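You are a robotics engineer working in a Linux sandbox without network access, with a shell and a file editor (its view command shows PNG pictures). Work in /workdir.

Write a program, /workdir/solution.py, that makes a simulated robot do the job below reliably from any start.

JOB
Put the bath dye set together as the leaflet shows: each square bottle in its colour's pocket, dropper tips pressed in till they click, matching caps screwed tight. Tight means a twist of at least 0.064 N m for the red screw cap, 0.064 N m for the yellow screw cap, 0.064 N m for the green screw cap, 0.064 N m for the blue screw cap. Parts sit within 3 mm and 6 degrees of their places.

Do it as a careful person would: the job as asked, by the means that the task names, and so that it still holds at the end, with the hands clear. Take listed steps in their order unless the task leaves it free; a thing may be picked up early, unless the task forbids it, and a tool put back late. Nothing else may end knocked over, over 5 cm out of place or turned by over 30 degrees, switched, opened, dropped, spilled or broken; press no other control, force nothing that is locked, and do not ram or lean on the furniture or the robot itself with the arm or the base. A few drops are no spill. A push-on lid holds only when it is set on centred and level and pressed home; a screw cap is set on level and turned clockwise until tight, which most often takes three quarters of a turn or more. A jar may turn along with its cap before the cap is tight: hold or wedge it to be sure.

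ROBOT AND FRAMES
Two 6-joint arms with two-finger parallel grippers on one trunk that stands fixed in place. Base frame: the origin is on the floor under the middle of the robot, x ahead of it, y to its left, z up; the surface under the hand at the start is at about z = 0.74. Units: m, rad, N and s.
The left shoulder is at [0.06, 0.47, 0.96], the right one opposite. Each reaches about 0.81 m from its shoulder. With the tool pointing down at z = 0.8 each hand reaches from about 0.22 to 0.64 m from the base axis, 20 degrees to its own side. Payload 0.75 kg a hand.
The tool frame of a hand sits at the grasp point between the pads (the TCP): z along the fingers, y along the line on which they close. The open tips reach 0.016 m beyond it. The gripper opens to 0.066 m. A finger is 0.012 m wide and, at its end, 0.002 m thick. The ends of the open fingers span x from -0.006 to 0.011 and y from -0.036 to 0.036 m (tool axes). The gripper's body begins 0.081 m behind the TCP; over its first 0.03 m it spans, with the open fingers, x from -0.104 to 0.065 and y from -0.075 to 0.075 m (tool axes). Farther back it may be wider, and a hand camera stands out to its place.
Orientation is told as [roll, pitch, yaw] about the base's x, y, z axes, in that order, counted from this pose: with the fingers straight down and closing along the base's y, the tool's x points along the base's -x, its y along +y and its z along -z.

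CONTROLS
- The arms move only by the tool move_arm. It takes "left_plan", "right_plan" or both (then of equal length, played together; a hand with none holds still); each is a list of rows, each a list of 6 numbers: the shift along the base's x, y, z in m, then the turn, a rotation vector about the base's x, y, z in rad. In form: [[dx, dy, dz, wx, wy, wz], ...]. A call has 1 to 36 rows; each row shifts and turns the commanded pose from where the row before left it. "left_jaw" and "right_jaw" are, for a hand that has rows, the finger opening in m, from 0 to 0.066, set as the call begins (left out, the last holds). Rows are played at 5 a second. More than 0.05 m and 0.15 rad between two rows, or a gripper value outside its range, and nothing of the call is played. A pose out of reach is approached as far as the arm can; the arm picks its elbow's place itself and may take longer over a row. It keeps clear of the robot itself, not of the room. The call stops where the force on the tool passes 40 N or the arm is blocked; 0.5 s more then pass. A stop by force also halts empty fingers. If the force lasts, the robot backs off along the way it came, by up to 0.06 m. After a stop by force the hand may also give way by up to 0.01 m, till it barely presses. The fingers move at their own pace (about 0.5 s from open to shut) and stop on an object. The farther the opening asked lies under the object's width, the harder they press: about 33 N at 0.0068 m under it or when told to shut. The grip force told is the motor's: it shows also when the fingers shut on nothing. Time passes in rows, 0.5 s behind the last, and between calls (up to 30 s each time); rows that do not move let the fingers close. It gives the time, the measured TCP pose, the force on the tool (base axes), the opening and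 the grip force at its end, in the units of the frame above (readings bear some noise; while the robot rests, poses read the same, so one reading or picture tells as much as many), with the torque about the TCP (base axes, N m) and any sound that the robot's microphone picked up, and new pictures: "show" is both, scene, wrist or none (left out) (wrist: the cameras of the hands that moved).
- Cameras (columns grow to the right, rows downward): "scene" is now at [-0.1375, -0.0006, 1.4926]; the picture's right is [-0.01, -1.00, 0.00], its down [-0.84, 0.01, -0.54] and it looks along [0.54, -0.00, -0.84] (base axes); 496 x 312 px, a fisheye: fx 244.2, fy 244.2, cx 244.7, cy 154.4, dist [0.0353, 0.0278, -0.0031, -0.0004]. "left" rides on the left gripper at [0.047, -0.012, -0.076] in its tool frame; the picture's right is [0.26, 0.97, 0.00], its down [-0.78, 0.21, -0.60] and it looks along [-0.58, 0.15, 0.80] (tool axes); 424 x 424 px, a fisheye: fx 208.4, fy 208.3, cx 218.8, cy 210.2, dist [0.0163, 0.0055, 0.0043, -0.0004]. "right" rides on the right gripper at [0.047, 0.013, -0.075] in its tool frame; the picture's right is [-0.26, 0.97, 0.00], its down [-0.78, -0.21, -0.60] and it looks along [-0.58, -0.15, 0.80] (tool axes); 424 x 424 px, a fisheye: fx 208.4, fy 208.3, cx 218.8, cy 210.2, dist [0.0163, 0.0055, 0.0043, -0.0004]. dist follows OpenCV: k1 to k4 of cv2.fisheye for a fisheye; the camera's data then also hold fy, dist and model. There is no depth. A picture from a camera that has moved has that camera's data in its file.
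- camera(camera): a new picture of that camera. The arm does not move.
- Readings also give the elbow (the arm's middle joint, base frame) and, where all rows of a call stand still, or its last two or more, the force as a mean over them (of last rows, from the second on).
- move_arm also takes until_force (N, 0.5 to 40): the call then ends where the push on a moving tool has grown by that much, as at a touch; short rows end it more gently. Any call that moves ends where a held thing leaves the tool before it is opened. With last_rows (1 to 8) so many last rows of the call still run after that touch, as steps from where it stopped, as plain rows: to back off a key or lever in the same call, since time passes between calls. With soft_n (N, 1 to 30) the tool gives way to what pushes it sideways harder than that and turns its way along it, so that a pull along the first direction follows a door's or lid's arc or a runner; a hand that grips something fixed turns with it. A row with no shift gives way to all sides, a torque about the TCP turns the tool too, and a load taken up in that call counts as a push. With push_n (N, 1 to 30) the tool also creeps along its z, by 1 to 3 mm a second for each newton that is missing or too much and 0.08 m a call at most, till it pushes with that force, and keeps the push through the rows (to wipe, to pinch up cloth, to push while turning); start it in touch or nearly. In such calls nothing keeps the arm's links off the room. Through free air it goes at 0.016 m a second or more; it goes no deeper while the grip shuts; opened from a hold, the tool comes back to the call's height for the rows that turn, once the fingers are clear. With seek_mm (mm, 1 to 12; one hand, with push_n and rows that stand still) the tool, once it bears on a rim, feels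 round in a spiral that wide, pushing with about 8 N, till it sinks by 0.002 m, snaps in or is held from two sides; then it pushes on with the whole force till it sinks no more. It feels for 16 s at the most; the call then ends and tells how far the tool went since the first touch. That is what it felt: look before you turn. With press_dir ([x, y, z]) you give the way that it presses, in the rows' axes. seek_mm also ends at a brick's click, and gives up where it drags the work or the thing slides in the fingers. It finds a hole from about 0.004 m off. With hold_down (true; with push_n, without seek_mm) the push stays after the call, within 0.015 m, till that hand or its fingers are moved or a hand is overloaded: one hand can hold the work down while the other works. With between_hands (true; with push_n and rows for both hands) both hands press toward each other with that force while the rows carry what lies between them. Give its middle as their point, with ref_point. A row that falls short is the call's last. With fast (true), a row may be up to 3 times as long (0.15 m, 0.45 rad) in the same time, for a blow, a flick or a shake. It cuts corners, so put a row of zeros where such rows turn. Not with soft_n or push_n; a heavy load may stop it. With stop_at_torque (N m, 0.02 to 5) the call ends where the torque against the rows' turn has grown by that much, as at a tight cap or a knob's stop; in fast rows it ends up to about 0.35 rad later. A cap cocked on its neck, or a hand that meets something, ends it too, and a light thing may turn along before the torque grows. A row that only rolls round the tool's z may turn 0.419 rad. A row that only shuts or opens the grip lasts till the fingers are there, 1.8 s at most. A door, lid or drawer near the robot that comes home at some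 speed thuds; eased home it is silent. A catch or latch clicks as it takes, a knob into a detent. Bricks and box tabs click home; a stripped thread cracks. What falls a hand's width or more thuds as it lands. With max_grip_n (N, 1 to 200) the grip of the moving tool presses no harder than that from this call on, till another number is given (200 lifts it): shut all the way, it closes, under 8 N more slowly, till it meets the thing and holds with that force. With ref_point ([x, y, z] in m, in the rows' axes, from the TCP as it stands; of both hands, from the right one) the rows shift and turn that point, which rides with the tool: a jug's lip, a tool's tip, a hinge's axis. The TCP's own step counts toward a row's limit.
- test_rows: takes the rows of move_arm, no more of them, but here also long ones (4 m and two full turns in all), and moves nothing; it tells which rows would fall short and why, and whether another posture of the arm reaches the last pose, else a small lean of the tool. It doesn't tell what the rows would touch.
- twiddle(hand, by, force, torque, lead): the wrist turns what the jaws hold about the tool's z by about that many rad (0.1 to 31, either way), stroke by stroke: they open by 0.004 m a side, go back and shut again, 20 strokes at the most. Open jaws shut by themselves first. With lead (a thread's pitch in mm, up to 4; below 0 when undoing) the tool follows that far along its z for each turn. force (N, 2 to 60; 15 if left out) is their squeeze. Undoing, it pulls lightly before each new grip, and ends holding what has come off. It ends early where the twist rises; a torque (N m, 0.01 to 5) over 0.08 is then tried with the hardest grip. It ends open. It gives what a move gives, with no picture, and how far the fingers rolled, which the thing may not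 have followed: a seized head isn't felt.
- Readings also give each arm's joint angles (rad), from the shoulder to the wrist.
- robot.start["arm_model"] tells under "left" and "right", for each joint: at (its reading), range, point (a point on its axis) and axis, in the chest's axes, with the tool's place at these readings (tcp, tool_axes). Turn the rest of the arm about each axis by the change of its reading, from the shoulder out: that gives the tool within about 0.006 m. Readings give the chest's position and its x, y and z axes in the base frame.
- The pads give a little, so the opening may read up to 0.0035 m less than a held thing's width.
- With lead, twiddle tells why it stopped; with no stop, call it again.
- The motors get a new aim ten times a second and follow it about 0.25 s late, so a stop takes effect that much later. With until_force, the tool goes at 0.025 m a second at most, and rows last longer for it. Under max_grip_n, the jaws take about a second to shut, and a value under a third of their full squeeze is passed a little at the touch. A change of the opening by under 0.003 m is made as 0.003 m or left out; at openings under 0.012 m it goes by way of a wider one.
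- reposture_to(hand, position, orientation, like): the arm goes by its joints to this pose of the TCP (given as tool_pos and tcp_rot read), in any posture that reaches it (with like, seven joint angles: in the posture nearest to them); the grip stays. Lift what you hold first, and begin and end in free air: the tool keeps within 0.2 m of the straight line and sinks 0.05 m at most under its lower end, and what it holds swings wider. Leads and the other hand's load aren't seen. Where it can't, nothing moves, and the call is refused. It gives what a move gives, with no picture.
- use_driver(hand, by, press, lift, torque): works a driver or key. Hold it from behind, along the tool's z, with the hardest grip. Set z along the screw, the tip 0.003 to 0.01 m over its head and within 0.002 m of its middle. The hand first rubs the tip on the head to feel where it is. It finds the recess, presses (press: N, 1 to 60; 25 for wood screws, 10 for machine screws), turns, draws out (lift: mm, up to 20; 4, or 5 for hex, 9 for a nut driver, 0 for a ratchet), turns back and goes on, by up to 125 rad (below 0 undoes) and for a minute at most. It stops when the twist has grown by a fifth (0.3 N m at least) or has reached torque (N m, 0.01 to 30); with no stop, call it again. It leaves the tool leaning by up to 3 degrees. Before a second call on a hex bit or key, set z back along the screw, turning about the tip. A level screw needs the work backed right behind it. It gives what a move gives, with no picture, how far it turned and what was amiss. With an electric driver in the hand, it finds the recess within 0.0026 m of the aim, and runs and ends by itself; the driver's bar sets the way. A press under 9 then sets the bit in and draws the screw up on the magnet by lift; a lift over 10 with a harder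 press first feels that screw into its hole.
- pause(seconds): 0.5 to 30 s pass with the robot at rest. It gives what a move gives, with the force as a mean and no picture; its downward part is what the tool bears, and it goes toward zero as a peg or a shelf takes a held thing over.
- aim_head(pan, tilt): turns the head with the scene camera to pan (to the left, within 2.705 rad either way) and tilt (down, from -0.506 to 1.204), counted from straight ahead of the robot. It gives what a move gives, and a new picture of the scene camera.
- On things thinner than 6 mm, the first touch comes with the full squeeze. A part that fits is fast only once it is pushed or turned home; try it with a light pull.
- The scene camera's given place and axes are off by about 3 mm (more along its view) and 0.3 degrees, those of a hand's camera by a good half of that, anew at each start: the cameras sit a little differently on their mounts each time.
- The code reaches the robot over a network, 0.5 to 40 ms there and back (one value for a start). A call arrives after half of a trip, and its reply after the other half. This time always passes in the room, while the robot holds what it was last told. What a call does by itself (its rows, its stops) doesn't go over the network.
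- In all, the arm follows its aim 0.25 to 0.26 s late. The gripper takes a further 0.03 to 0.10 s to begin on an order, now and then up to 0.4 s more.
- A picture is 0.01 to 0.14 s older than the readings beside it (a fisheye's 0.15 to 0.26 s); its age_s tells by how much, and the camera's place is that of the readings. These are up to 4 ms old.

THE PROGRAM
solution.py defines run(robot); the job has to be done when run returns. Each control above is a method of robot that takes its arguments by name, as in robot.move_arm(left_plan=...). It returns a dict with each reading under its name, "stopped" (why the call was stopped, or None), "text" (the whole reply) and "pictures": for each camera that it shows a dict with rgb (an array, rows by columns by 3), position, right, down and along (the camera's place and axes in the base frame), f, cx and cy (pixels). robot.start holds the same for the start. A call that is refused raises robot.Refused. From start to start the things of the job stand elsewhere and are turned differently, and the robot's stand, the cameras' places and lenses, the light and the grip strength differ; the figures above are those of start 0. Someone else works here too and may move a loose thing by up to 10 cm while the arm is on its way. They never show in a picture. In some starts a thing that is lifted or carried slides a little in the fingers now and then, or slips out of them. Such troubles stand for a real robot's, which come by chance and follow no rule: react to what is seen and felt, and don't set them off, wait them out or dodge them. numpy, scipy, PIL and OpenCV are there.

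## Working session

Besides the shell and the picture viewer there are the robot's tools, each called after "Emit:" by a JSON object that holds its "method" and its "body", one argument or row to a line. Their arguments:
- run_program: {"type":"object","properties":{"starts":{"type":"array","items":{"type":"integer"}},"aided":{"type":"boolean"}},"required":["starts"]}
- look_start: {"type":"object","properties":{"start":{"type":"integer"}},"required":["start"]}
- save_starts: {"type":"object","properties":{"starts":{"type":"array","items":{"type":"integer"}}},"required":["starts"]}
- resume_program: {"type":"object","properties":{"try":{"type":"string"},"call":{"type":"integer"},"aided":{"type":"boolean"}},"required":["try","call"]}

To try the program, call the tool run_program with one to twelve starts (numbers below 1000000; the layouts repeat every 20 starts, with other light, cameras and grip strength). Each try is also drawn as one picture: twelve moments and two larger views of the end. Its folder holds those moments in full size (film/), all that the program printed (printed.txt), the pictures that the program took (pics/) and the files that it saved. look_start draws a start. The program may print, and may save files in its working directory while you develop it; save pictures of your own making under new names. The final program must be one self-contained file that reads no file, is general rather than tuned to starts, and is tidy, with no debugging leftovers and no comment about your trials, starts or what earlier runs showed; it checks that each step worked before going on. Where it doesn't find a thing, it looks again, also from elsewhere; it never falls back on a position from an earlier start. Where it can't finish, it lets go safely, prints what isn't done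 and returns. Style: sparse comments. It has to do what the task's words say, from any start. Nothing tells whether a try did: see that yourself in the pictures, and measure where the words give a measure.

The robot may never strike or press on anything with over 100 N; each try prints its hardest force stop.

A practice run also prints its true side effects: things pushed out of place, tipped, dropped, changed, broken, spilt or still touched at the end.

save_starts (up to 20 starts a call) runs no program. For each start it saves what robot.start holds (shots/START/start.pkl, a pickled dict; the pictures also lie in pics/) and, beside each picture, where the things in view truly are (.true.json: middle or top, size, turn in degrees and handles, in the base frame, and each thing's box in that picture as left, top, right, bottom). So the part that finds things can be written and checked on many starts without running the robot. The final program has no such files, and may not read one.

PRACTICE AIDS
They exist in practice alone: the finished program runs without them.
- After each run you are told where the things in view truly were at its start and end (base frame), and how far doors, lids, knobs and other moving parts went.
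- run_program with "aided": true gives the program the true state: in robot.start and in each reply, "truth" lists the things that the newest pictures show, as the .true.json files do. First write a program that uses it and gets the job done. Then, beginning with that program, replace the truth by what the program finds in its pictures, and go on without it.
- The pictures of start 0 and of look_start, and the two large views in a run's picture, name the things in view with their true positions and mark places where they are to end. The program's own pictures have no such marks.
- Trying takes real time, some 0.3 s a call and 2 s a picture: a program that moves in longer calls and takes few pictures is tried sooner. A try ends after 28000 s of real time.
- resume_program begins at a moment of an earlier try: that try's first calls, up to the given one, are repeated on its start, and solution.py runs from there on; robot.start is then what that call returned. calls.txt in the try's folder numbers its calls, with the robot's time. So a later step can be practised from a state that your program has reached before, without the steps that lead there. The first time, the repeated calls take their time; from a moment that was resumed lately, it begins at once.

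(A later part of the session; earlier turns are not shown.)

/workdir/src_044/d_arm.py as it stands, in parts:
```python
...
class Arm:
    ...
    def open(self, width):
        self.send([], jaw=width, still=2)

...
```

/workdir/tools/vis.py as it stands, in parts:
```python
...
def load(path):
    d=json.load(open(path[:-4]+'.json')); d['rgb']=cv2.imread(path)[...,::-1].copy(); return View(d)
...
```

Emit:
{"method": "run_program", "body": {
  "starts": [3003,3004,3006,3012,3014,3016,3017,3018,3027,3029,3031,3033]
}}

```text
start 3003: the program ran to its end; ended at 1253 s after 947 calls; force stops 0; side effects: none; picture: runs/044_start3003/film.png
truly, at the start (base frame, m): dye stand middle [0.397, 0.025, 0.757], turned -87.0 degrees; red stock bottle middle [0.305, 0.295, 0.782], turned -86.0 degrees; yellow stock bottle middle [0.303, 0.427, 0.782], turned -94.0 degrees; green stock bottle middle [0.306, 0.229, 0.782], turned -85.0 degrees; blue stock bottle middle [0.304, 0.361, 0.782], turned -91.0 degrees; dropper tip middle [0.41, -0.205, 0.764], turned -86.0 degrees; red screw cap middle [0.352, -0.264, 0.764], turned -86.0 degrees; dropper tip middle [0.415, -0.261, 0.764], turned -86.0 degrees; yellow screw cap middle [0.361, -0.383, 0.764], turned -86.0 degrees; dropper tip middle [0.419, -0.317, 0.764], turned -86.0 degrees; green screw cap middle [0.347, -0.204, 0.764], turned -86.0 degrees; dropper tip middle [0.424, -0.373, 0.764], turned -86.0 degrees; blue screw cap middle [0.357, -0.324, 0.764], turned -86.0 degrees; spare cup middle [0.565, -0.01, 0.763], turned -90.0 degrees; spare cup middle [0.58, 0.09, 0.763], turned -90.0 degrees; cap tray middle [0.382, -0.292, 0.748], turned -86.0 degrees
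truly, at the end (base frame, m): dye stand middle [0.37, 0.019, 0.757], turned -86.0 degrees; red stock bottle middle [0.371, 0.112, 0.788], turned -178.0 degrees; yellow stock bottle middle [0.376, 0.05, 0.788], turned -89.0 degrees; green stock bottle middle [0.38, -0.012, 0.788], turned -178.0 degrees; blue stock bottle middle [0.385, -0.074, 0.788], turned 5.0 degrees; red screw cap middle [0.371, 0.112, 0.833], turned 107.0 degrees; dropper tip middle [0.385, -0.074, 0.834], turned -75.0 degrees; yellow screw cap middle [0.376, 0.05, 0.833], turned 138.0 degrees; dropper tip middle [0.38, -0.012, 0.834], turned -78.0 degrees; green screw cap middle [0.38, -0.012, 0.833], turned -82.0 degrees; blue screw cap middle [0.385, -0.074, 0.833], turned -79.0 degrees; bottle tray middle [0.304, 0.328, 0.745], turned -89.0 degrees; cap tray middle [0.383, -0.291, 0.748], turned -85.0 degrees; dye set leaflet middle [0.515, 0.38, 0.873], turned -90.0 degrees; drying tray middle [0.582, -0.425, 0.747], turned -90.0 degrees; measuring jug middle [0.565, -0.175, 0.812], turned -90.0 degrees
Trying again: the left arm was stopped: stopped in row 4 (left hand): the held thing left the tool; the commanded pose is now the measured one.
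The set is complete.

start 3004: the program ran to its end; ended at 1311 s after 983 calls; force stops 0; side effects: none; picture: runs/044_start3004/film.png
truly, at the start (base frame, m): dye stand middle [0.371, 0.123, 0.757], turned -94.0 degrees; red stock bottle middle [0.263, 0.429, 0.782], turned -98.0 degrees; yellow stock bottle middle [0.288, 0.559, 0.782], turned -106.0 degrees; green stock bottle middle [0.251, 0.364, 0.782], turned -97.0 degrees; blue stock bottle middle [0.276, 0.494, 0.782], turned -103.0 degrees; dropper tip middle [0.368, -0.115, 0.764], turned -99.0 degrees; red screw cap middle [0.298, -0.158, 0.764], turned -99.0 degrees; dropper tip middle [0.359, -0.17, 0.764], turned -99.0 degrees; yellow screw cap middle [0.278, -0.276, 0.764], turned -99.0 degrees; dropper tip middle [0.351, -0.225, 0.764], turned -99.0 degrees; green screw cap middle [0.307, -0.099, 0.764], turned -99.0 degrees; dropper tip middle [0.342, -0.281, 0.764], turned -99.0 degrees; blue screw cap middle [0.288, -0.217, 0.764], turned -99.0 degrees; cap tray middle [0.32, -0.192, 0.748], turned -99.0 degrees; measuring jug middle [0.515, -0.075, 0.812], turned -90.0 degrees; spare cup middle [0.515, 0.09, 0.763], turned -90.0 degrees
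truly, at the end (base frame, m): dye stand middle [0.371, 0.123, 0.757], turned -94.0 degrees; red stock bottle middle [0.386, 0.215, 0.788], turned 173.0 degrees; yellow stock bottle middle [0.381, 0.154, 0.788], turned -96.0 degrees; green stock bottle middle [0.377, 0.092, 0.788], turned 173.0 degrees; blue stock bottle middle [0.372, 0.03, 0.788], turned 174.0 degrees; red screw cap middle [0.386, 0.215, 0.833], turned 82.0 degrees; yellow screw cap middle [0.381, 0.154, 0.833], turned 75.0 degrees; green screw cap middle [0.377, 0.092, 0.833], turned 71.0 degrees; blue screw cap middle [0.372, 0.03, 0.833], turned 70.0 degrees; bottle tray middle [0.27, 0.461, 0.745], turned -101.0 degrees; dye set leaflet middle [0.465, 0.48, 0.873], turned -90.0 degrees; cap tray middle [0.322, -0.191, 0.748], turned -99.0 degrees; drying tray middle [0.532, -0.325, 0.747], turned -90.0 degrees; bath bomb middle [0.56, -0.405, 0.768], turned -90.0 degrees; bath bomb middle [0.575, -0.33, 0.768], turned -90.0 degrees; spare cup middle [0.53, 0.19, 0.763], turned -90.0 degrees
Trying again: the dropper tip of the green bottle is not as it was.
The set is complete.

start 3006: the program ran to its end; ended at 1226 s after 867 calls; force stops 0; side effects: none; picture: runs/044_start3006/film.png
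truly, at the start (base frame, m): dye stand middle [0.44, 0.071, 0.757], turned -92.0 degrees; red stock bottle middle [0.365, 0.345, 0.782], turned -82.0 degrees; yellow stock bottle middle [0.354, 0.476, 0.782], turned -90.0 degrees; green stock bottle middle [0.37, 0.279, 0.782], turned -81.0 degrees; blue stock bottle middle [0.36, 0.411, 0.782], turned -87.0 degrees; dropper tip middle [0.469, -0.17, 0.764], turned -100.0 degrees; red screw cap middle [0.397, -0.212, 0.764], turned -100.0 degrees; dropper tip middle [0.459, -0.225, 0.764], turned -100.0 degrees; yellow screw cap middle [0.376, -0.33, 0.764], turned -100.0 degrees; dropper tip middle [0.449, -0.28, 0.764], turned -100.0 degrees; green screw cap middle [0.408, -0.153, 0.764], turned -100.0 degrees; dropper tip middle [0.439, -0.335, 0.764], turned -100.0 degrees; blue screw cap middle [0.387, -0.271, 0.764], turned -100.0 degrees; spare cup middle [0.615, 0.04, 0.763], turned -90.0 degrees; cap tray middle [0.42, -0.247, 0.748], turned -100.0 degrees; spare cup middle [0.63, 0.14, 0.763], turned -90.0 degrees
truly, at the end (base frame, m): dye stand middle [0.363, 0.086, 0.757], turned -91.0 degrees; red stock bottle middle [0.373, 0.179, 0.788], turned -4.0 degrees; yellow stock bottle middle [0.372, 0.117, 0.788], turned -94.0 degrees; green stock bottle middle [0.371, 0.055, 0.788], turned -4.0 degrees; blue stock bottle middle [0.37, -0.007, 0.788], turned -4.0 degrees; dropper tip middle [0.37, -0.007, 0.834], turned -105.0 degrees; red screw cap middle [0.373, 0.179, 0.833], turned 84.0 degrees; yellow screw cap middle [0.372, 0.117, 0.833], turned 75.0 degrees; green screw cap middle [0.371, 0.055, 0.833], turned 75.0 degrees; blue screw cap middle [0.37, -0.007, 0.833], turned -104.0 degrees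; bottle tray middle [0.362, 0.378, 0.745], turned -85.0 degrees; cap tray middle [0.421, -0.246, 0.748], turned -100.0 degrees; dye set leaflet middle [0.565, 0.43, 0.873], turned -90.0 degrees
Trying again: the stand is not where it was.
Trying again: something is in the way on the table.
The set is complete.

start 3012: the program ran to its end; ended at 1305 s after 940 calls; force stops 0; side effects: none; picture: runs/044_start3012/film.png
truly, at the start (base frame, m): dye stand middle [0.477, 0.076, 0.757], turned -89.0 degrees; red stock bottle middle [0.376, 0.343, 0.782], turned -78.0 degrees; yellow stock bottle middle [0.354, 0.473, 0.782], turned -86.0 degrees; green stock bottle middle [0.386, 0.278, 0.782], turned -77.0 degrees; blue stock bottle middle [0.365, 0.408, 0.782], turned -83.0 degrees; dropper tip middle [0.42, -0.131, 0.764], turned -91.0 degrees; red screw cap middle [0.356, -0.184, 0.764], turned -91.0 degrees; dropper tip middle [0.419, -0.187, 0.764], turned -91.0 degrees; yellow screw cap middle [0.355, -0.304, 0.764], turned -91.0 degrees; dropper tip middle [0.418, -0.243, 0.764], turned -91.0 degrees; green screw cap middle [0.357, -0.124, 0.764], turned -91.0 degrees; dropper tip middle [0.418, -0.299, 0.764], turned -91.0 degrees; blue screw cap middle [0.355, -0.244, 0.764], turned -91.0 degrees; cap tray middle [0.384, -0.214, 0.748], turned -91.0 degrees; measuring jug middle [0.615, -0.125, 0.812], turned -90.0 degrees; bottle tray middle [0.37, 0.375, 0.745], turned -81.0 degrees
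truly, at the end (base frame, m): dye stand middle [0.476, 0.073, 0.757], turned -93.0 degrees; red stock bottle middle [0.489, 0.165, 0.788], turned -3.0 degrees; yellow stock bottle middle [0.485, 0.103, 0.788], turned -93.0 degrees; green stock bottle middle [0.481, 0.042, 0.788], turned -4.0 degrees; blue stock bottle middle [0.477, -0.02, 0.788], turned 177.0 degrees; red screw cap middle [0.489, 0.165, 0.833], turned 128.0 degrees; yellow screw cap middle [0.485, 0.103, 0.833], turned 87.0 degrees; green screw cap middle [0.481, 0.042, 0.833], turned 86.0 degrees; blue screw cap middle [0.477, -0.02, 0.833], turned -94.0 degrees; bottle tray middle [0.37, 0.375, 0.745], turned -81.0 degrees; cap tray middle [0.384, -0.214, 0.748], turned -91.0 degrees; dye set leaflet middle [0.565, 0.43, 0.873], turned -90.0 degrees
The set is complete.

start 3014: the program ran to its end; ended at 1333 s after 988 calls; force stops 0; side effects: none; picture: runs/044_start3014/film.png
truly, at the start (base frame, m): dye stand middle [0.435, 0.13, 0.757], turned -90.0 degrees; red stock bottle middle [0.316, 0.392, 0.782], turned -80.0 degrees; yellow stock bottle middle [0.301, 0.524, 0.782], turned -88.0 degrees; green stock bottle middle [0.324, 0.327, 0.782], turned -79.0 degrees; blue stock bottle middle [0.309, 0.458, 0.782], turned -85.0 degrees; dropper tip middle [0.383, -0.122, 0.764], turned -92.0 degrees; red screw cap middle [0.318, -0.174, 0.764], turned -92.0 degrees; dropper tip middle [0.381, -0.178, 0.764], turned -92.0 degrees; yellow screw cap middle [0.315, -0.294, 0.764], turned -92.0 degrees; dropper tip middle [0.38, -0.234, 0.764], turned -92.0 degrees; green screw cap middle [0.32, -0.114, 0.764], turned -92.0 degrees; dropper tip middle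 [0.378, -0.29, 0.764], turned -92.0 degrees; blue screw cap middle [0.317, -0.234, 0.764], turned -92.0 degrees; spare cup middle [0.565, 0.09, 0.763], turned -90.0 degrees; spare cup middle [0.58, 0.19, 0.763], turned -90.0 degrees; measuring jug middle [0.565, -0.075, 0.812], turned -90.0 degrees
truly, at the end (base frame, m): dye stand middle [0.407, 0.13, 0.757], turned -90.0 degrees; red stock bottle middle [0.415, 0.223, 0.788], turned -3.0 degrees; yellow stock bottle middle [0.415, 0.161, 0.788], turned -93.0 degrees; green stock bottle middle [0.414, 0.099, 0.788], turned -3.0 degrees; blue stock bottle middle [0.414, 0.037, 0.788], turned -3.0 degrees; red screw cap middle [0.415, 0.223, 0.833], turned 79.0 degrees; yellow screw cap middle [0.415, 0.161, 0.833], turned 72.0 degrees; green screw cap middle [0.414, 0.099, 0.833], turned 86.0 degrees; blue screw cap middle [0.414, 0.037, 0.833], turned 85.0 degrees; bottle tray middle [0.313, 0.425, 0.745], turned -83.0 degrees; cap tray middle [0.346, -0.205, 0.748], turned -91.0 degrees; dye set leaflet middle [0.515, 0.48, 0.873], turned -90.0 degrees; drying tray middle [0.582, -0.325, 0.747], turned -90.0 degrees
truly, parts that move: mould lid turns from 0 (shut) to 172 (open) degrees: -0 at the start, -0 to -0 on the way, -0 at the end; lamp head turns from 0 (shut) to 45 (open) degrees: 0.2 at the start, 0.2 to 0.2 on the way, 0.2 at the end
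The set is complete.

start 3016: the program ran to its end; ended at 1295 s after 944 calls; force stops 0; side effects: none; picture: runs/044_start3016/film.png
truly, at the start (base frame, m): dye stand middle [0.467, 0.021, 0.757], turned -96.0 degrees; red stock bottle middle [0.369, 0.282, 0.782], turned -81.0 degrees; yellow stock bottle middle [0.355, 0.413, 0.782], turned -89.0 degrees; green stock bottle middle [0.375, 0.216, 0.782], turned -80.0 degrees; blue stock bottle middle [0.362, 0.347, 0.782], turned -86.0 degrees; dropper tip middle [0.483, -0.211, 0.764], turned -108.0 degrees; red screw cap middle [0.406, -0.243, 0.764], turned -108.0 degrees; dropper tip middle [0.465, -0.264, 0.764], turned -108.0 degrees; yellow screw cap middle [0.368, -0.357, 0.764], turned -108.0 degrees; dropper tip middle [0.448, -0.317, 0.764], turned -108.0 degrees; green screw cap middle [0.425, -0.186, 0.764], turned -108.0 degrees; dropper tip middle [0.43, -0.371, 0.764], turned -108.0 degrees; blue screw cap middle [0.387, -0.3, 0.764], turned -108.0 degrees; cap tray middle [0.423, -0.28, 0.748], turned -108.0 degrees; measuring jug middle [0.615, -0.175, 0.812], turned -90.0 degrees; bottle tray middle [0.365, 0.314, 0.745], turned -84.0 degrees
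truly, at the end (base frame, m): dye stand middle [0.459, 0.012, 0.757], turned -102.0 degrees; red stock bottle middle [0.485, 0.1, 0.788], turned -12.0 degrees; yellow stock bottle middle [0.473, 0.04, 0.788], turned -102.0 degrees; green stock bottle middle [0.46, -0.019, 0.788], turned -12.0 degrees; blue stock bottle middle [0.447, -0.081, 0.788], turned -12.0 degrees; red screw cap middle [0.485, 0.1, 0.833], turned 68.0 degrees; yellow screw cap middle [0.473, 0.04, 0.833], turned 66.0 degrees; green screw cap middle [0.46, -0.019, 0.833], turned -119.0 degrees; blue screw cap middle [0.447, -0.081, 0.833], turned -118.0 degrees; bottle tray middle [0.365, 0.314, 0.745], turned -84.0 degrees; cap tray middle [0.424, -0.28, 0.748], turned -108.0 degrees; dye set leaflet middle [0.565, 0.38, 0.873], turned -90.0 degrees
The set is complete.

start 3017: the program ran to its end; ended at 1230 s after 899 calls; force stops 0; side effects: none; picture: runs/044_start3017/film.png
truly, at the start (base frame, m): dye stand middle [0.48, 0.026, 0.757], turned -96.0 degrees; red stock bottle middle [0.389, 0.322, 0.782], turned -88.0 degrees; yellow stock bottle middle [0.391, 0.454, 0.782], turned -96.0 degrees; green stock bottle middle [0.388, 0.256, 0.782], turned -87.0 degrees; blue stock bottle middle [0.39, 0.388, 0.782], turned -93.0 degrees; dropper tip middle [0.411, -0.205, 0.764], turned -82.0 degrees; red screw cap middle [0.356, -0.267, 0.764], turned -82.0 degrees; dropper tip middle [0.418, -0.261, 0.764], turned -82.0 degrees; yellow screw cap middle [0.372, -0.386, 0.764], turned -82.0 degrees; dropper tip middle [0.426, -0.316, 0.764], turned -82.0 degrees; green screw cap middle [0.348, -0.207, 0.764], turned -82.0 degrees; dropper tip middle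 [0.433, -0.372, 0.764], turned -82.0 degrees; blue screw cap middle [0.364, -0.326, 0.764], turned -82.0 degrees; spare cup middle [0.615, -0.01, 0.763], turned -90.0 degrees; spare cup middle [0.63, 0.09, 0.763], turned -90.0 degrees; measuring jug middle [0.615, -0.175, 0.812], turned -90.0 degrees
truly, at the end (base frame, m): dye stand middle [0.478, 0.022, 0.757], turned -99.0 degrees; red stock bottle middle [0.499, 0.112, 0.788], turned -9.0 degrees; yellow stock bottle middle [0.49, 0.052, 0.788], turned -99.0 degrees; green stock bottle middle [0.48, -0.009, 0.788], turned -9.0 degrees; blue stock bottle middle [0.47, -0.07, 0.788], turned -9.0 degrees; red screw cap middle [0.499, 0.112, 0.833], turned 130.0 degrees; yellow screw cap middle [0.49, 0.052, 0.833], turned 91.0 degrees; green screw cap middle [0.48, -0.009, 0.833], turned -90.0 degrees; blue screw cap middle [0.47, -0.07, 0.833], turned -90.0 degrees; bottle tray middle [0.389, 0.355, 0.745], turned -91.0 degrees; cap tray middle [0.389, -0.292, 0.748], turned -82.0 degrees; dye set leaflet middle [0.565, 0.38, 0.873], turned -90.0 degrees
truly, parts that move: mould lid turns from 0 (shut) to 172 (open) degrees: -0 at the start, -0 to -0 on the way, -0 at the end
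The set is complete.

start 3018: the program ran to its end; ended at 1271 s after 935 calls; force stops 0; side effects: none; picture: runs/044_start3018/film.png
truly, at the start (base frame, m): dye stand middle [0.385, 0.13, 0.757], turned -90.0 degrees; red stock bottle middle [0.29, 0.405, 0.782], turned -93.0 degrees; yellow stock bottle middle [0.304, 0.537, 0.782], turned -101.0 degrees; green stock bottle middle [0.284, 0.34, 0.782], turned -92.0 degrees; blue stock bottle middle [0.297, 0.471, 0.782], turned -98.0 degrees; dropper tip middle [0.364, -0.072, 0.764], turned -95.0 degrees; red screw cap middle [0.297, -0.12, 0.764], turned -95.0 degrees; dropper tip middle [0.359, -0.128, 0.764], turned -95.0 degrees; yellow screw cap middle [0.286, -0.24, 0.764], turned -95.0 degrees; dropper tip middle [0.354, -0.184, 0.764], turned -95.0 degrees; green screw cap middle [0.302, -0.061, 0.764], turned -95.0 degrees; dropper tip middle [0.35, -0.239, 0.764], turned -95.0 degrees; blue screw cap middle [0.291, -0.18, 0.764], turned -95.0 degrees; cap tray middle [0.322, -0.153, 0.748], turned -95.0 degrees; measuring jug middle [0.515, -0.075, 0.812], turned -90.0 degrees; spare cup middle [0.53, 0.19, 0.763], turned -90.0 degrees
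truly, at the end (base frame, m): dye stand middle [0.385, 0.13, 0.757], turned -90.0 degrees; red stock bottle middle [0.393, 0.223, 0.788], turned -92.0 degrees; yellow stock bottle middle [0.393, 0.161, 0.788], turned -92.0 degrees; green stock bottle middle [0.393, 0.099, 0.788], turned 178.0 degrees; blue stock bottle middle [0.393, 0.037, 0.788], turned 177.0 degrees; red screw cap middle [0.393, 0.223, 0.833], turned 128.0 degrees; yellow screw cap middle [0.393, 0.161, 0.833], turned 82.0 degrees; green screw cap middle [0.393, 0.099, 0.833], turned -98.0 degrees; blue screw cap middle [0.393, 0.037, 0.833], turned 77.0 degrees; bottle tray middle [0.294, 0.438, 0.745], turned -96.0 degrees; dye set leaflet middle [0.465, 0.48, 0.873], turned -90.0 degrees; cap tray middle [0.322, -0.153, 0.748], turned -95.0 degrees; drying tray middle [0.532, -0.325, 0.747], turned -90.0 degrees; bath bomb middle [0.56, -0.405, 0.768], turned -90.0 degrees; bath bomb middle [0.575, -0.33, 0.768], turned -90.0 degrees; spare cup middle [0.53, 0.19, 0.763], turned -90.0 degrees
truly, parts that move: lamp head turns from 0 (shut) to 45 (open) degrees: 0.2 at the start, 0.2 to 0.2 on the way, 0.2 at the end
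The set is complete.

start 3027: the program ran to its end; ended at 1084 s after 844 calls; force stops 0; side effects: none; picture: runs/044_start3027/film.png
truly, at the start (base frame, m): dye stand middle [0.331, -0.03, 0.757], turned -94.0 degrees; red stock bottle middle [0.222, 0.261, 0.782], turned -85.0 degrees; yellow stock bottle middle [0.217, 0.393, 0.782], turned -93.0 degrees; green stock bottle middle [0.225, 0.195, 0.782], turned -84.0 degrees; blue stock bottle middle [0.22, 0.327, 0.782], turned -90.0 degrees; dropper tip middle [0.334, -0.273, 0.764], turned -90.0 degrees; red screw cap middle [0.271, -0.327, 0.764], turned -90.0 degrees; dropper tip middle [0.334, -0.329, 0.764], turned -90.0 degrees; yellow screw cap middle [0.27, -0.447, 0.764], turned -90.0 degrees; dropper tip middle [0.334, -0.385, 0.764], turned -90.0 degrees; green screw cap middle [0.271, -0.267, 0.764], turned -90.0 degrees; dropper tip middle [0.333, -0.441, 0.764], turned -90.0 degrees; blue screw cap middle [0.271, -0.387, 0.764], turned -90.0 degrees; spare cup middle [0.465, -0.06, 0.763], turned -90.0 degrees; cap tray middle [0.299, -0.357, 0.748], turned -90.0 degrees; spare cup middle [0.48, 0.04, 0.763], turned -90.0 degrees
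truly, at the end (base frame, m): dye stand middle [0.331, -0.03, 0.757], turned -94.0 degrees; red stock bottle middle [0.345, 0.062, 0.788], turned -6.0 degrees; yellow stock bottle middle [0.341, 0.0, 0.788], turned -7.0 degrees; green stock bottle middle [0.337, -0.062, 0.788], turned -7.0 degrees; blue stock bottle middle [0.333, -0.123, 0.788], turned -6.0 degrees; dropper tip middle [0.337, -0.062, 0.834], turned -97.0 degrees; red screw cap middle [0.345, 0.062, 0.833], turned 40.0 degrees; yellow screw cap middle [0.341, 0.0, 0.833], turned -97.0 degrees; dropper tip middle [0.333, -0.123, 0.834], turned -96.0 degrees; green screw cap middle [0.337, -0.062, 0.833], turned -97.0 degrees; dropper tip middle [0.341, 0.0, 0.834], turned -88.0 degrees; blue screw cap middle [0.333, -0.123, 0.833], turned -96.0 degrees; dye set leaflet middle [0.399, 0.329, 0.873], turned -89.0 degrees; cap tray middle [0.301, -0.355, 0.748], turned -90.0 degrees; bottle tray middle [0.221, 0.294, 0.745], turned -88.0 degrees; measuring jug middle [0.465, -0.225, 0.812], turned -90.0 degrees
truly, parts that move: mould lid turns from 0 (shut) to 172 (open) degrees: -0 at the start, -0 to -0 on the way, -0 at the end
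Trying again: the red cap is not as it was.
The set is complete.

start 3029: the program ran to its end; ended at 1260 s after 924 calls; force stops 0; side effects: none; picture: runs/044_start3029/film.png
truly, at the start (base frame, m): dye stand middle [0.334, 0.168, 0.757], turned 91.0 degrees; red stock bottle middle [0.293, 0.471, 0.782], turned -84.0 degrees; yellow stock bottle middle [0.287, 0.603, 0.782], turned -92.0 degrees; green stock bottle middle [0.296, 0.405, 0.782], turned -83.0 degrees; blue stock bottle middle [0.29, 0.537, 0.782], turned -89.0 degrees; dropper tip middle [0.338, -0.07, 0.764], turned -90.0 degrees; red screw cap middle [0.275, -0.124, 0.764], turned -90.0 degrees; dropper tip middle [0.338, -0.126, 0.764], turned -90.0 degrees; yellow screw cap middle [0.275, -0.244, 0.764], turned -90.0 degrees; dropper tip middle [0.338, -0.182, 0.764], turned -90.0 degrees; green screw cap middle [0.275, -0.064, 0.764], turned -90.0 degrees; dropper tip middle [0.338, -0.238, 0.764], turned -90.0 degrees; blue screw cap middle [0.275, -0.184, 0.764], turned -90.0 degrees; cap tray middle [0.303, -0.154, 0.748], turned -90.0 degrees; measuring jug middle [0.515, -0.025, 0.812], turned -90.0 degrees; spare cup middle [0.515, 0.14, 0.763], turned -90.0 degrees
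truly, at the end (base frame, m): dye stand middle [0.334, 0.168, 0.757], turned 91.0 degrees; red stock bottle middle [0.328, 0.075, 0.788], turned -1.0 degrees; yellow stock bottle middle [0.327, 0.137, 0.788], turned -91.0 degrees; green stock bottle middle [0.325, 0.199, 0.788], turned -2.0 degrees; blue stock bottle middle [0.324, 0.261, 0.788], turned 179.0 degrees; red screw cap middle [0.328, 0.075, 0.833], turned 88.0 degrees; yellow screw cap middle [0.327, 0.137, 0.833], turned -91.0 degrees; green screw cap middle [0.325, 0.199, 0.833], turned -91.0 degrees; blue screw cap middle [0.324, 0.261, 0.833], turned 88.0 degrees; bottle tray middle [0.291, 0.504, 0.745], turned -87.0 degrees; dye set leaflet middle [0.465, 0.53, 0.873], turned -90.0 degrees; cap tray middle [0.303, -0.154, 0.748], turned -90.0 degrees; spare cup middle [0.53, 0.24, 0.763], turned -90.0 degrees; bath bomb middle [0.56, -0.355, 0.768], turned -90.0 degrees; drying tray middle [0.532, -0.275, 0.747], turned -90.0 degrees; stir stick middle [0.59, 0.36, 0.741], turned 70.0 degrees
The set is complete.

start 3031: the program ran to its end; ended at 1434 s after 1132 calls; force stops 0; side effects: none; picture: runs/044_start3031/film.png
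truly, at the start (base frame, m): dye stand middle [0.332, 0.166, 0.757], turned -89.0 degrees; red stock bottle middle [0.239, 0.483, 0.782], turned -87.0 degrees; yellow stock bottle middle [0.239, 0.615, 0.782], turned -95.0 degrees; green stock bottle middle [0.239, 0.417, 0.782], turned -86.0 degrees; blue stock bottle middle [0.239, 0.549, 0.782], turned -92.0 degrees; dropper tip middle [0.321, -0.065, 0.764], turned -86.0 degrees; red screw cap middle [0.262, -0.123, 0.764], turned -86.0 degrees; dropper tip middle [0.325, -0.121, 0.764], turned -86.0 degrees; yellow screw cap middle [0.27, -0.243, 0.764], turned -86.0 degrees; dropper tip middle [0.329, -0.177, 0.764], turned -86.0 degrees; green screw cap middle [0.258, -0.063, 0.764], turned -86.0 degrees; dropper tip middle [0.332, -0.233, 0.764], turned -86.0 degrees; blue screw cap middle [0.266, -0.183, 0.764], turned -86.0 degrees; measuring jug middle [0.465, -0.025, 0.812], turned -90.0 degrees; cap tray middle [0.292, -0.151, 0.748], turned -86.0 degrees; bath bomb middle [0.52, -0.2, 0.768], turned -90.0 degrees
truly, at the end (base frame, m): dye stand middle [0.333, 0.166, 0.757], turned -89.0 degrees; red stock bottle middle [0.339, 0.259, 0.788], turned -92.0 degrees; yellow stock bottle middle [0.34, 0.197, 0.788], turned -92.0 degrees; green stock bottle middle [0.341, 0.135, 0.788], turned -2.0 degrees; blue stock bottle middle [0.342, 0.073, 0.788], turned 178.0 degrees; red screw cap middle [0.339, 0.259, 0.833], turned 134.0 degrees; yellow screw cap middle [0.34, 0.197, 0.833], turned 93.0 degrees; green screw cap middle [0.341, 0.135, 0.833], turned -68.0 degrees; blue screw cap middle [0.342, 0.073, 0.833], turned 93.0 degrees; bottle tray middle [0.24, 0.518, 0.745], turned -90.0 degrees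; dye set leaflet middle [0.415, 0.53, 0.873], turned -90.0 degrees; cap tray middle [0.292, -0.154, 0.748], turned -86.0 degrees; bath bomb middle [0.51, -0.355, 0.768], turned -90.0 degrees; spare cup middle [0.48, 0.24, 0.763], turned -90.0 degrees; drying tray middle [0.482, -0.275, 0.747], turned -90.0 degrees; bath bomb middle [0.525, -0.28, 0.768], turned -90.0 degrees
truly, parts that move: lamp head turns from 0 (shut) to 45 (open) degrees: 0.2 at the start, 0.2 to 0.2 on the way, 0.2 at the end
Trying again: the left arm was stopped: stopped in row 5 (left hand): the held thing left the tool; the commanded pose is now the measured one.
Trying again: the left arm was stopped: it cannot get there.
Trying again: the left arm was stopped: it cannot get there.
Trying again: the green cap is not as it was.
The set is complete.

start 3033: the program ran to its end; ended at 612 s after 307 calls; force stops 0; side effects: none; picture: runs/044_start3033/film.png
truly, at the start (base frame, m): dye stand middle [0.512, 0.023, 0.757], turned -90.0 degrees; red stock bottle middle [0.445, 0.326, 0.782], turned -83.0 degrees; yellow stock bottle middle [0.436, 0.458, 0.782], turned -91.0 degrees; green stock bottle middle [0.45, 0.26, 0.782], turned -82.0 degrees; blue stock bottle middle [0.441, 0.392, 0.782], turned -88.0 degrees; dropper tip middle [0.518, -0.191, 0.764], turned -93.0 degrees; red screw cap middle [0.453, -0.242, 0.764], turned -93.0 degrees; dropper tip middle [0.516, -0.247, 0.764], turned -93.0 degrees; yellow screw cap middle [0.447, -0.362, 0.764], turned -93.0 degrees; dropper tip middle [0.513, -0.303, 0.764], turned -93.0 degrees; green screw cap middle [0.456, -0.182, 0.764], turned -93.0 degrees; dropper tip middle [0.511, -0.358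, 0.764], turned -93.0 degrees; blue screw cap middle [0.45, -0.302, 0.764], turned -93.0 degrees; cap tray middle [0.479, -0.273, 0.748], turned -93.0 degrees; measuring jug middle [0.665, -0.175, 0.812], turned -90.0 degrees; spare cup middle [0.665, -0.01, 0.763], turned -90.0 degrees
truly, at the end (base frame, m): dye stand middle [0.422, -0.002, 0.757], turned -87.0 degrees; red stock bottle middle [0.425, 0.091, 0.788], turned 3.0 degrees; yellow stock bottle middle [0.429, 0.029, 0.788], turned -87.0 degrees; blue stock bottle middle [0.441, 0.392, 0.782], turned -88.0 degrees; red screw cap middle [0.453, -0.242, 0.764], turned -93.0 degrees; yellow screw cap middle [0.447, -0.362, 0.764], turned -93.0 degrees; dropper tip middle [0.513, -0.303, 0.764], turned -93.0 degrees; green screw cap middle [0.456, -0.182, 0.764], turned -93.0 degrees; dropper tip middle [0.511, -0.358, 0.764], turned -93.0 degrees; blue screw cap middle [0.45, -0.302, 0.764], turned -93.0 degrees; bottle tray middle [0.443, 0.359, 0.745], turned -86.0 degrees; cap tray middle [0.479, -0.273, 0.748], turned -93.0 degrees; dye set leaflet middle [0.615, 0.38, 0.873], turned -90.0 degrees
truly, parts that move: kitchen scale tare button slides from 0 (shut) to 2 (open) mm: -0 at the start, -0 to -0 on the way, -0 at the end
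Trying again: the green bottle has slid in the fingers.
Trying again: the right arm was stopped: stopped in row 5 (right hand): the held thing left the tool; the commanded pose is now the measured one.
Stopped: the green bottle is nowhere to be seen.
Not done: green bottle, blue bottle, dropper tip of the red bottle, dropper tip of the yellow bottle, dropper tip of the green bottle, dropper tip of the blue bottle, red cap, yellow cap, green cap, blue cap.
```

View /workdir/runs/044_start3033/film.png

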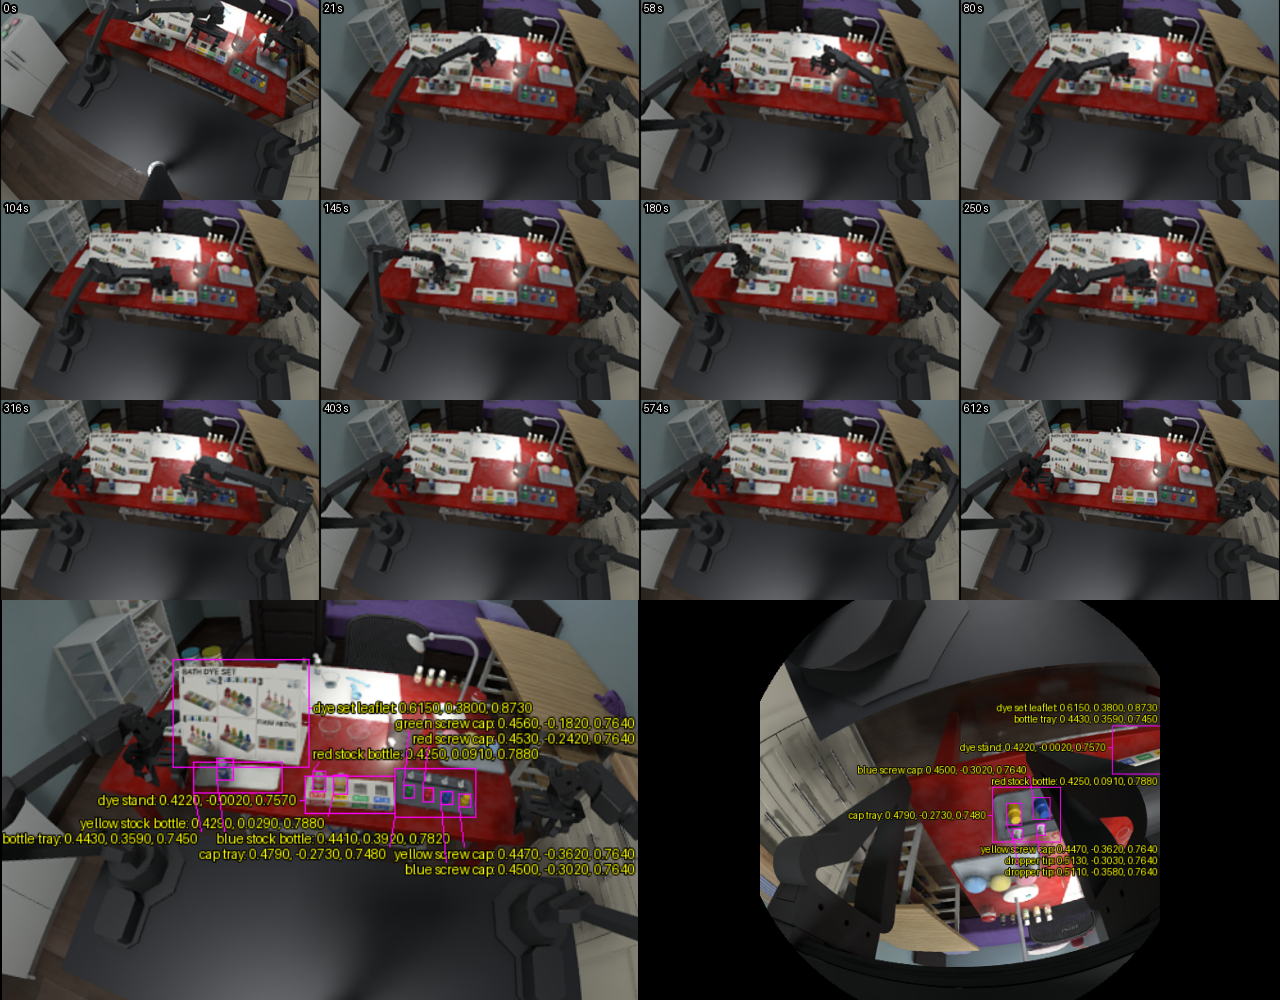

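```bash
cd /workdir; ls runs/044_start3033/pics | wc -l; ls runs/044_start3033/pics | grep png | tr '\n' ' '; grep -n "left the tool" runs/044_start3033/calls.txt | cut -c1-300; sed -n 150,215p runs/044_start3033/calls.txt | cut -c1-170
```

```text
126
000_left.png 000_right.png 000_scene.png 003_scene.png 005_scene.png 009_left.png 014_left.png 019_left.png 023_left.png 026_scene.png 030_right.png 033_right.png 038_right.png 043_right.png 046_scene.png 051_left.png 055_left.png 080_scene.png 084_left.png 090_left.png 094_left.png 107_left.png 113_left.png 137_left.png 140_left.png 151_left.png 156_left.png 177_left.png 181_left.png 193_left.png 210_right.png 215_right.png 230_right.png 233_right.png 238_left.png 243_right.png 247_left.png 252_right.png 257_left.png 261_right.png 265_right.png 269_left.png 272_left.png 277_right.png 281_left.png 286_right.png 289_right.png 293_left.png 298_right.png 302_left.png 306_left.png 310_right.png 313_right.png 317_right.png 321_left.png 324_left.png 328_left.png 332_right.png 335_right.png 339_right.png 343_left.png 346_left.png 349_left.png 150 221.6 s pause
151 221.7 s camera
152 223.9 s move_arm
153 225.0 s pause
154 225.0 s camera
155 227.0 s move_arm
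156 227.8 s move_arm
157 228.5 s move_arm
158 229.2 s move_arm
159 230.8 s move_arm
160 232.4 s move_arm
161 235.9 s move_arm
162 237.1 s move_arm
163 238.6 s move_arm
164 239.7 s pause
165 239.7 s camera
166 241.3 s move_arm
167 242.1 s move_arm
168 242.9 s move_arm
169 243.7 s move_arm
170 244.4 s move_arm
171 245.2 s move_arm
172 246.0 s move_arm
173 247.2 s move_arm
174 248.3 s move_arm
175 249.9 s move_arm
176 253.9 s move_arm
177 254.9 s move_arm
178 259.0 s move_arm
179 259.9 s move_arm
180 260.9 s pause
181 261.0 s camera
182 262.9 s move_arm
183 263.8 s move_arm
184 264.9 s pause
185 264.9 s camera
186 267.0 s move_arm
187 267.8 s move_arm
188 268.5 s move_arm
189 269.3 s move_arm
190 270.0 s move_arm
191 270.8 s move_arm
192 272.3 s move_arm
193 273.9 s move_arm
194 275.4 s move_arm
195 276.6 s move_arm
196 279.2 s reposture_to
197 283.5 s move_arm
198 284.5 s pause
199 284.5 s camera
200 290.7 s move_arm
201 291.8 s pause
202 291.8 s camera
203 300.3 s move_arm
204 304.1 s move_arm
205 305.1 s pause
206 305.2 s camera
207 312.9 s move_arm
208 316.1 s move_arm
209 317.2 s pause
210 317.2 s camera
211 324.5 s move_arm
212 327.8 s move_arm
213 328.8 s pause
214 328.8 s camera
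215 336.1 s move_arm
```

```bash
cd /workdir; python3 - <<'E'
import cv2,numpy as np,json
d='runs/044_start3033/pics/'
names=['181_left','193_left','210_right','215_right','230_right','233_right','238_left','243_right','247_left']
ims=[]
for n in names:
    im=cv2.imread(d+n+'.png'); j=json.load(open(d+n+'.json')); print(n,np.round(j['position'],3))
    cv2.putText(im,n,(5,20),0,0.7,(0,255,255),2); ims.append(im)
cv2.imwrite('view/f.png',np.vstack([np.hstack(ims[i:i+3]) for i in (0,3,6)]))
E
ls runs/044_start3033/film
```

```text
181_left [0.409 0.238 0.92 ]
193_left [ 0.316 -0.036  0.924]
210_right [ 0.35  -0.009  0.936]
215_right [ 0.312 -0.004  0.912]
230_right [0.356 0.003 1.021]
233_right [ 0.375 -0.053  1.021]
238_left [0.375 0.051 1.018]
243_right [ 0.254 -0.055  1.016]
247_left [0.249 0.053 1.021]
00_0s.png
01_21s.png
02_58s.png
03_80s.png
04_104s.png
05_145s.png
06_180s.png
07_250s.png
08_316s.png
09_403s.png
10_574s.png
11_612s.png
```

View /workdir/view/f.png

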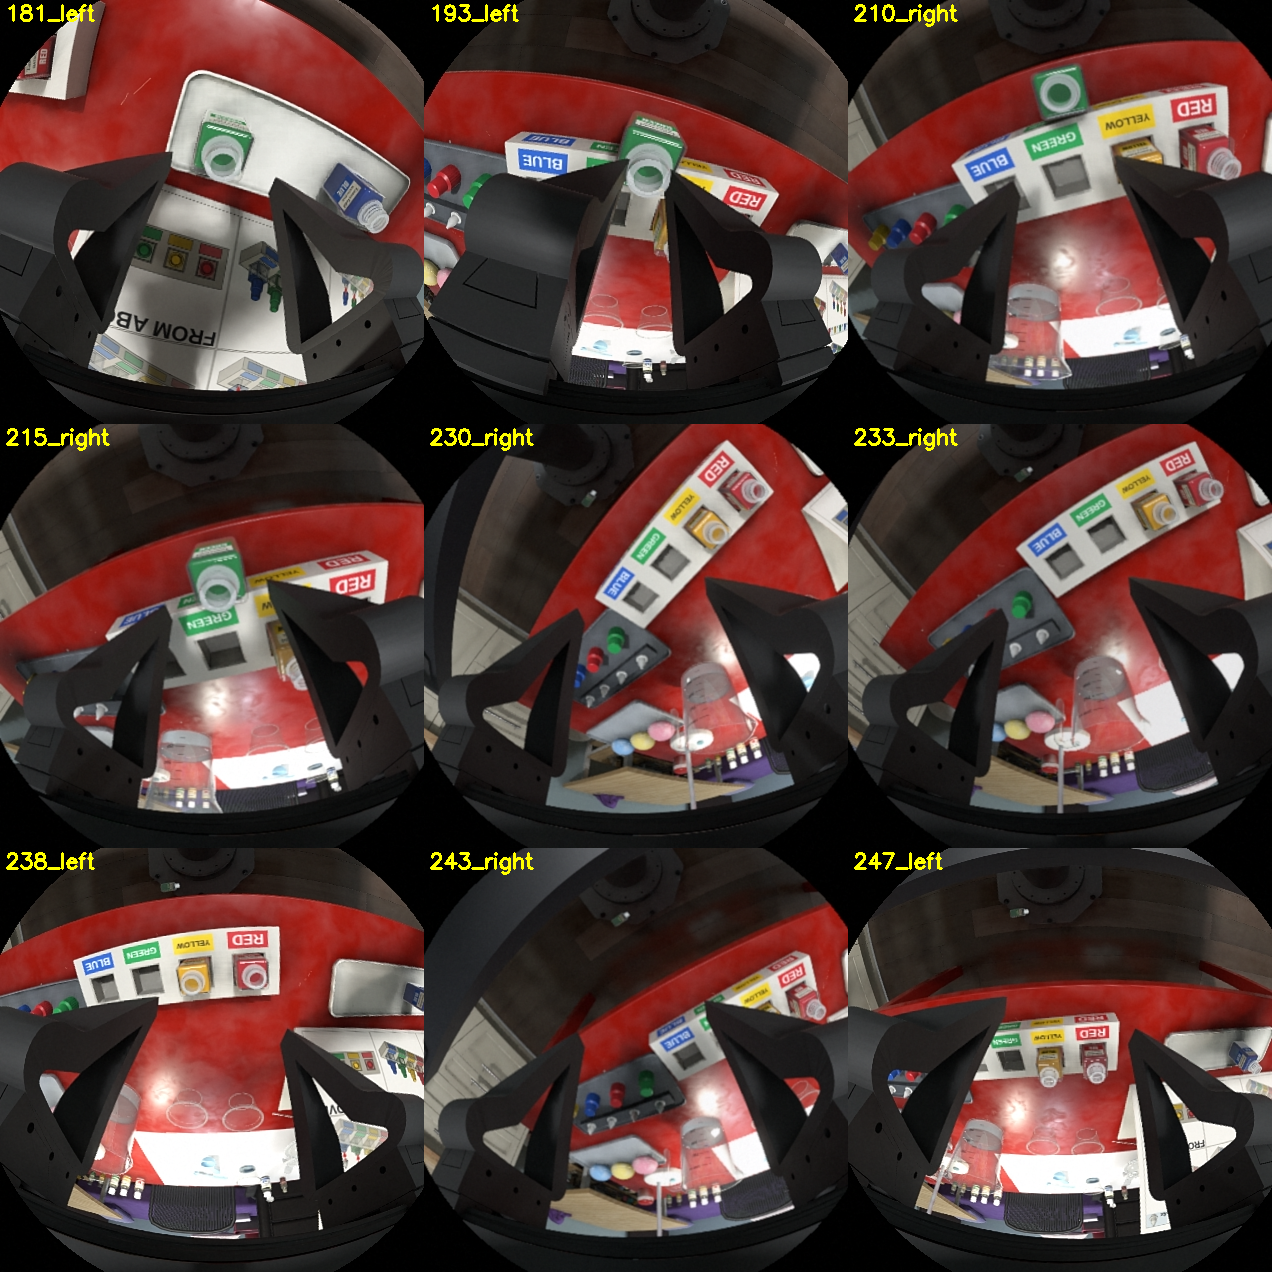

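```bash
cd /workdir; python3 - <<'E'
import cv2,numpy as np,json,glob
for run in ('044_start3031','044_start3006','044_start3003'):
    d=f'runs/{run}/pics/'
    print(run)
    out=[]
    for f in sorted(glob.glob(d+'*.png'),key=lambda f:int(f.split('/')[-1].split('_')[0]))[:48]:
        j=json.load(open(f[:-4]+'.json')); out.append(f"{f.split('/')[-1][:-4]} {np.round(np.array(j['position'])*1e3).astype(int).tolist()}")
    print('; '.join(out))
E
```

```text
044_start3031
000_scene [-146, 3, 1484]; 000_left [309, 208, 1142]; 000_right [303, -43, 1064]; 003_scene [-135, 11, 1496]; 005_scene [-135, 11, 1496]; 009_left [316, 156, 1002]; 013_left [328, 145, 964]; 018_left [313, 162, 966]; 023_left [319, 149, 942]; 025_scene [-135, 11, 1496]; 029_right [281, 98, 982]; 034_right [310, 137, 966]; 040_right [272, 86, 934]; 045_right [290, 126, 933]; 048_scene [-135, 11, 1496]; 053_left [248, 470, 1021]; 062_left [241, 472, 945]; 068_left [197, 469, 919]; 080_left [293, 248, 930]; 085_left [296, 243, 914]; 110_left [226, 619, 947]; 113_left [231, 661, 918]; 125_left [326, 238, 933]; 129_left [326, 242, 919]; 154_left [240, 408, 943]; 157_left [197, 400, 919]; 169_left [351, 89, 930]; 173_left [354, 90, 916]; 197_left [239, 539, 946]; 200_left [195, 539, 919]; 214_left [232, 525, 1021]; 218_left [256, 457, 1020]; 220_scene [-135, 11, 1496]; 268_left [261, 725, 855]; 272_left [262, 661, 888]; 308_left [334, 77, 842]; 327_left [242, 9, 937]; 332_left [225, 29, 911]; 345_left [354, 29, 933]; 349_left [354, 25, 913]; 370_right [244, -126, 995]; 376_right [337, -241, 900]; 379_right [377, -235, 880]; 391_right [214, 19, 877]; 407_left [261, -8, 888]; 410_left [219, -17, 869]; 421_left [295, 245, 949]; 425_left [297, 243, 940]
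044_start3006
000_scene [-154, 26, 1483]; 000_left [297, 73, 1116]; 000_right [214, -113, 1158]; 003_scene [-135, 11, 1496]; 005_scene [-135, 11, 1496]; 009_left [424, 61, 1000]; 013_left [436, 56, 972]; 018_left [425, 70, 966]; 023_left [428, 62, 948]; 025_scene [-135, 11, 1496]; 029_right [394, 34, 992]; 032_right [402, 45, 962]; 037_right [377, 11, 945]; 042_right [403, 49, 940]; 045_scene [-135, 11, 1496]; 050_left [406, 64, 912]; 053_scene [-135, 11, 1496]; 057_left [355, 370, 1023]; 063_left [353, 345, 943]; 067_left [346, 390, 920]; 079_left [330, 168, 936]; 083_left [334, 167, 919]; 105_left [340, 480, 944]; 109_left [341, 524, 920]; 120_left [361, 164, 933]; 124_left [361, 165, 917]; 145_left [374, 269, 948]; 149_left [331, 262, 922]; 161_left [387, 15, 933]; 165_left [386, 16, 914]; 187_left [361, 400, 946]; 191_left [319, 396, 921]; 201_left [385, -48, 932]; 206_left [385, -47, 917]; 227_right [355, -223, 992]; 233_right [443, -350, 900]; 237_right [486, -346, 878]; 249_right [344, -14, 879]; 252_scene [-135, 11, 1496]; 256_right [256, 33, 876]; 276_left [302, 36, 891]; 279_left [348, 34, 873]; 290_left [416, 196, 952]; 293_left [419, 196, 940]; 309_right [453, -291, 898]; 313_right [495, -291, 880]; 324_right [254, 10, 877]; 339_left [291, -16, 896]
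044_start3003
000_scene [-121, 0, 1519]; 000_left [306, 16, 1037]; 000_right [299, -222, 1132]; 003_scene [-135, 11, 1496]; 005_scene [-135, 11, 1496]; 009_left [388, 10, 998]; 013_left [396, 3, 966]; 018_left [367, 36, 965]; 023_left [386, 8, 943]; 026_scene [-135, 11, 1496]; 030_right [380, 25, 998]; 033_right [376, 26, 970]; 038_right [357, -9, 960]; 043_right [374, 26, 943]; 046_scene [-135, 11, 1496]; 051_left [364, 6, 906]; 054_left [361, 5, 873]; 079_scene [-135, 11, 1496]; 083_left [313, 322, 1020]; 089_left [291, 295, 945]; 093_left [289, 335, 922]; 103_left [414, 130, 931]; 108_left [414, 132, 914]; 129_left [290, 426, 945]; 132_left [292, 471, 920]; 144_left [359, 90, 930]; 148_left [358, 91, 917]; 170_left [309, 214, 943]; 173_left [268, 209, 921]; 185_left [238, -16, 904]; 205_right [279, 13, 939]; 208_right [231, 11, 914]; 220_right [385, 36, 934]; 224_right [384, 36, 917]; 246_left [308, 346, 944]; 249_left [264, 347, 922]; 267_right [270, 10, 1014]; 270_scene [-135, 11, 1496]; 302_right [290, -134, 857]; 309_right [284, -80, 895]; 323_right [271, -222, 849]; 340_right [281, -108, 939]; 343_right [241, -100, 918]; 353_right [390, -25, 935]; 358_right [390, -29, 919]; 378_right [312, -270, 1001]; 384_right [408, -213, 899]; 387_right [454, -214, 878]
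```

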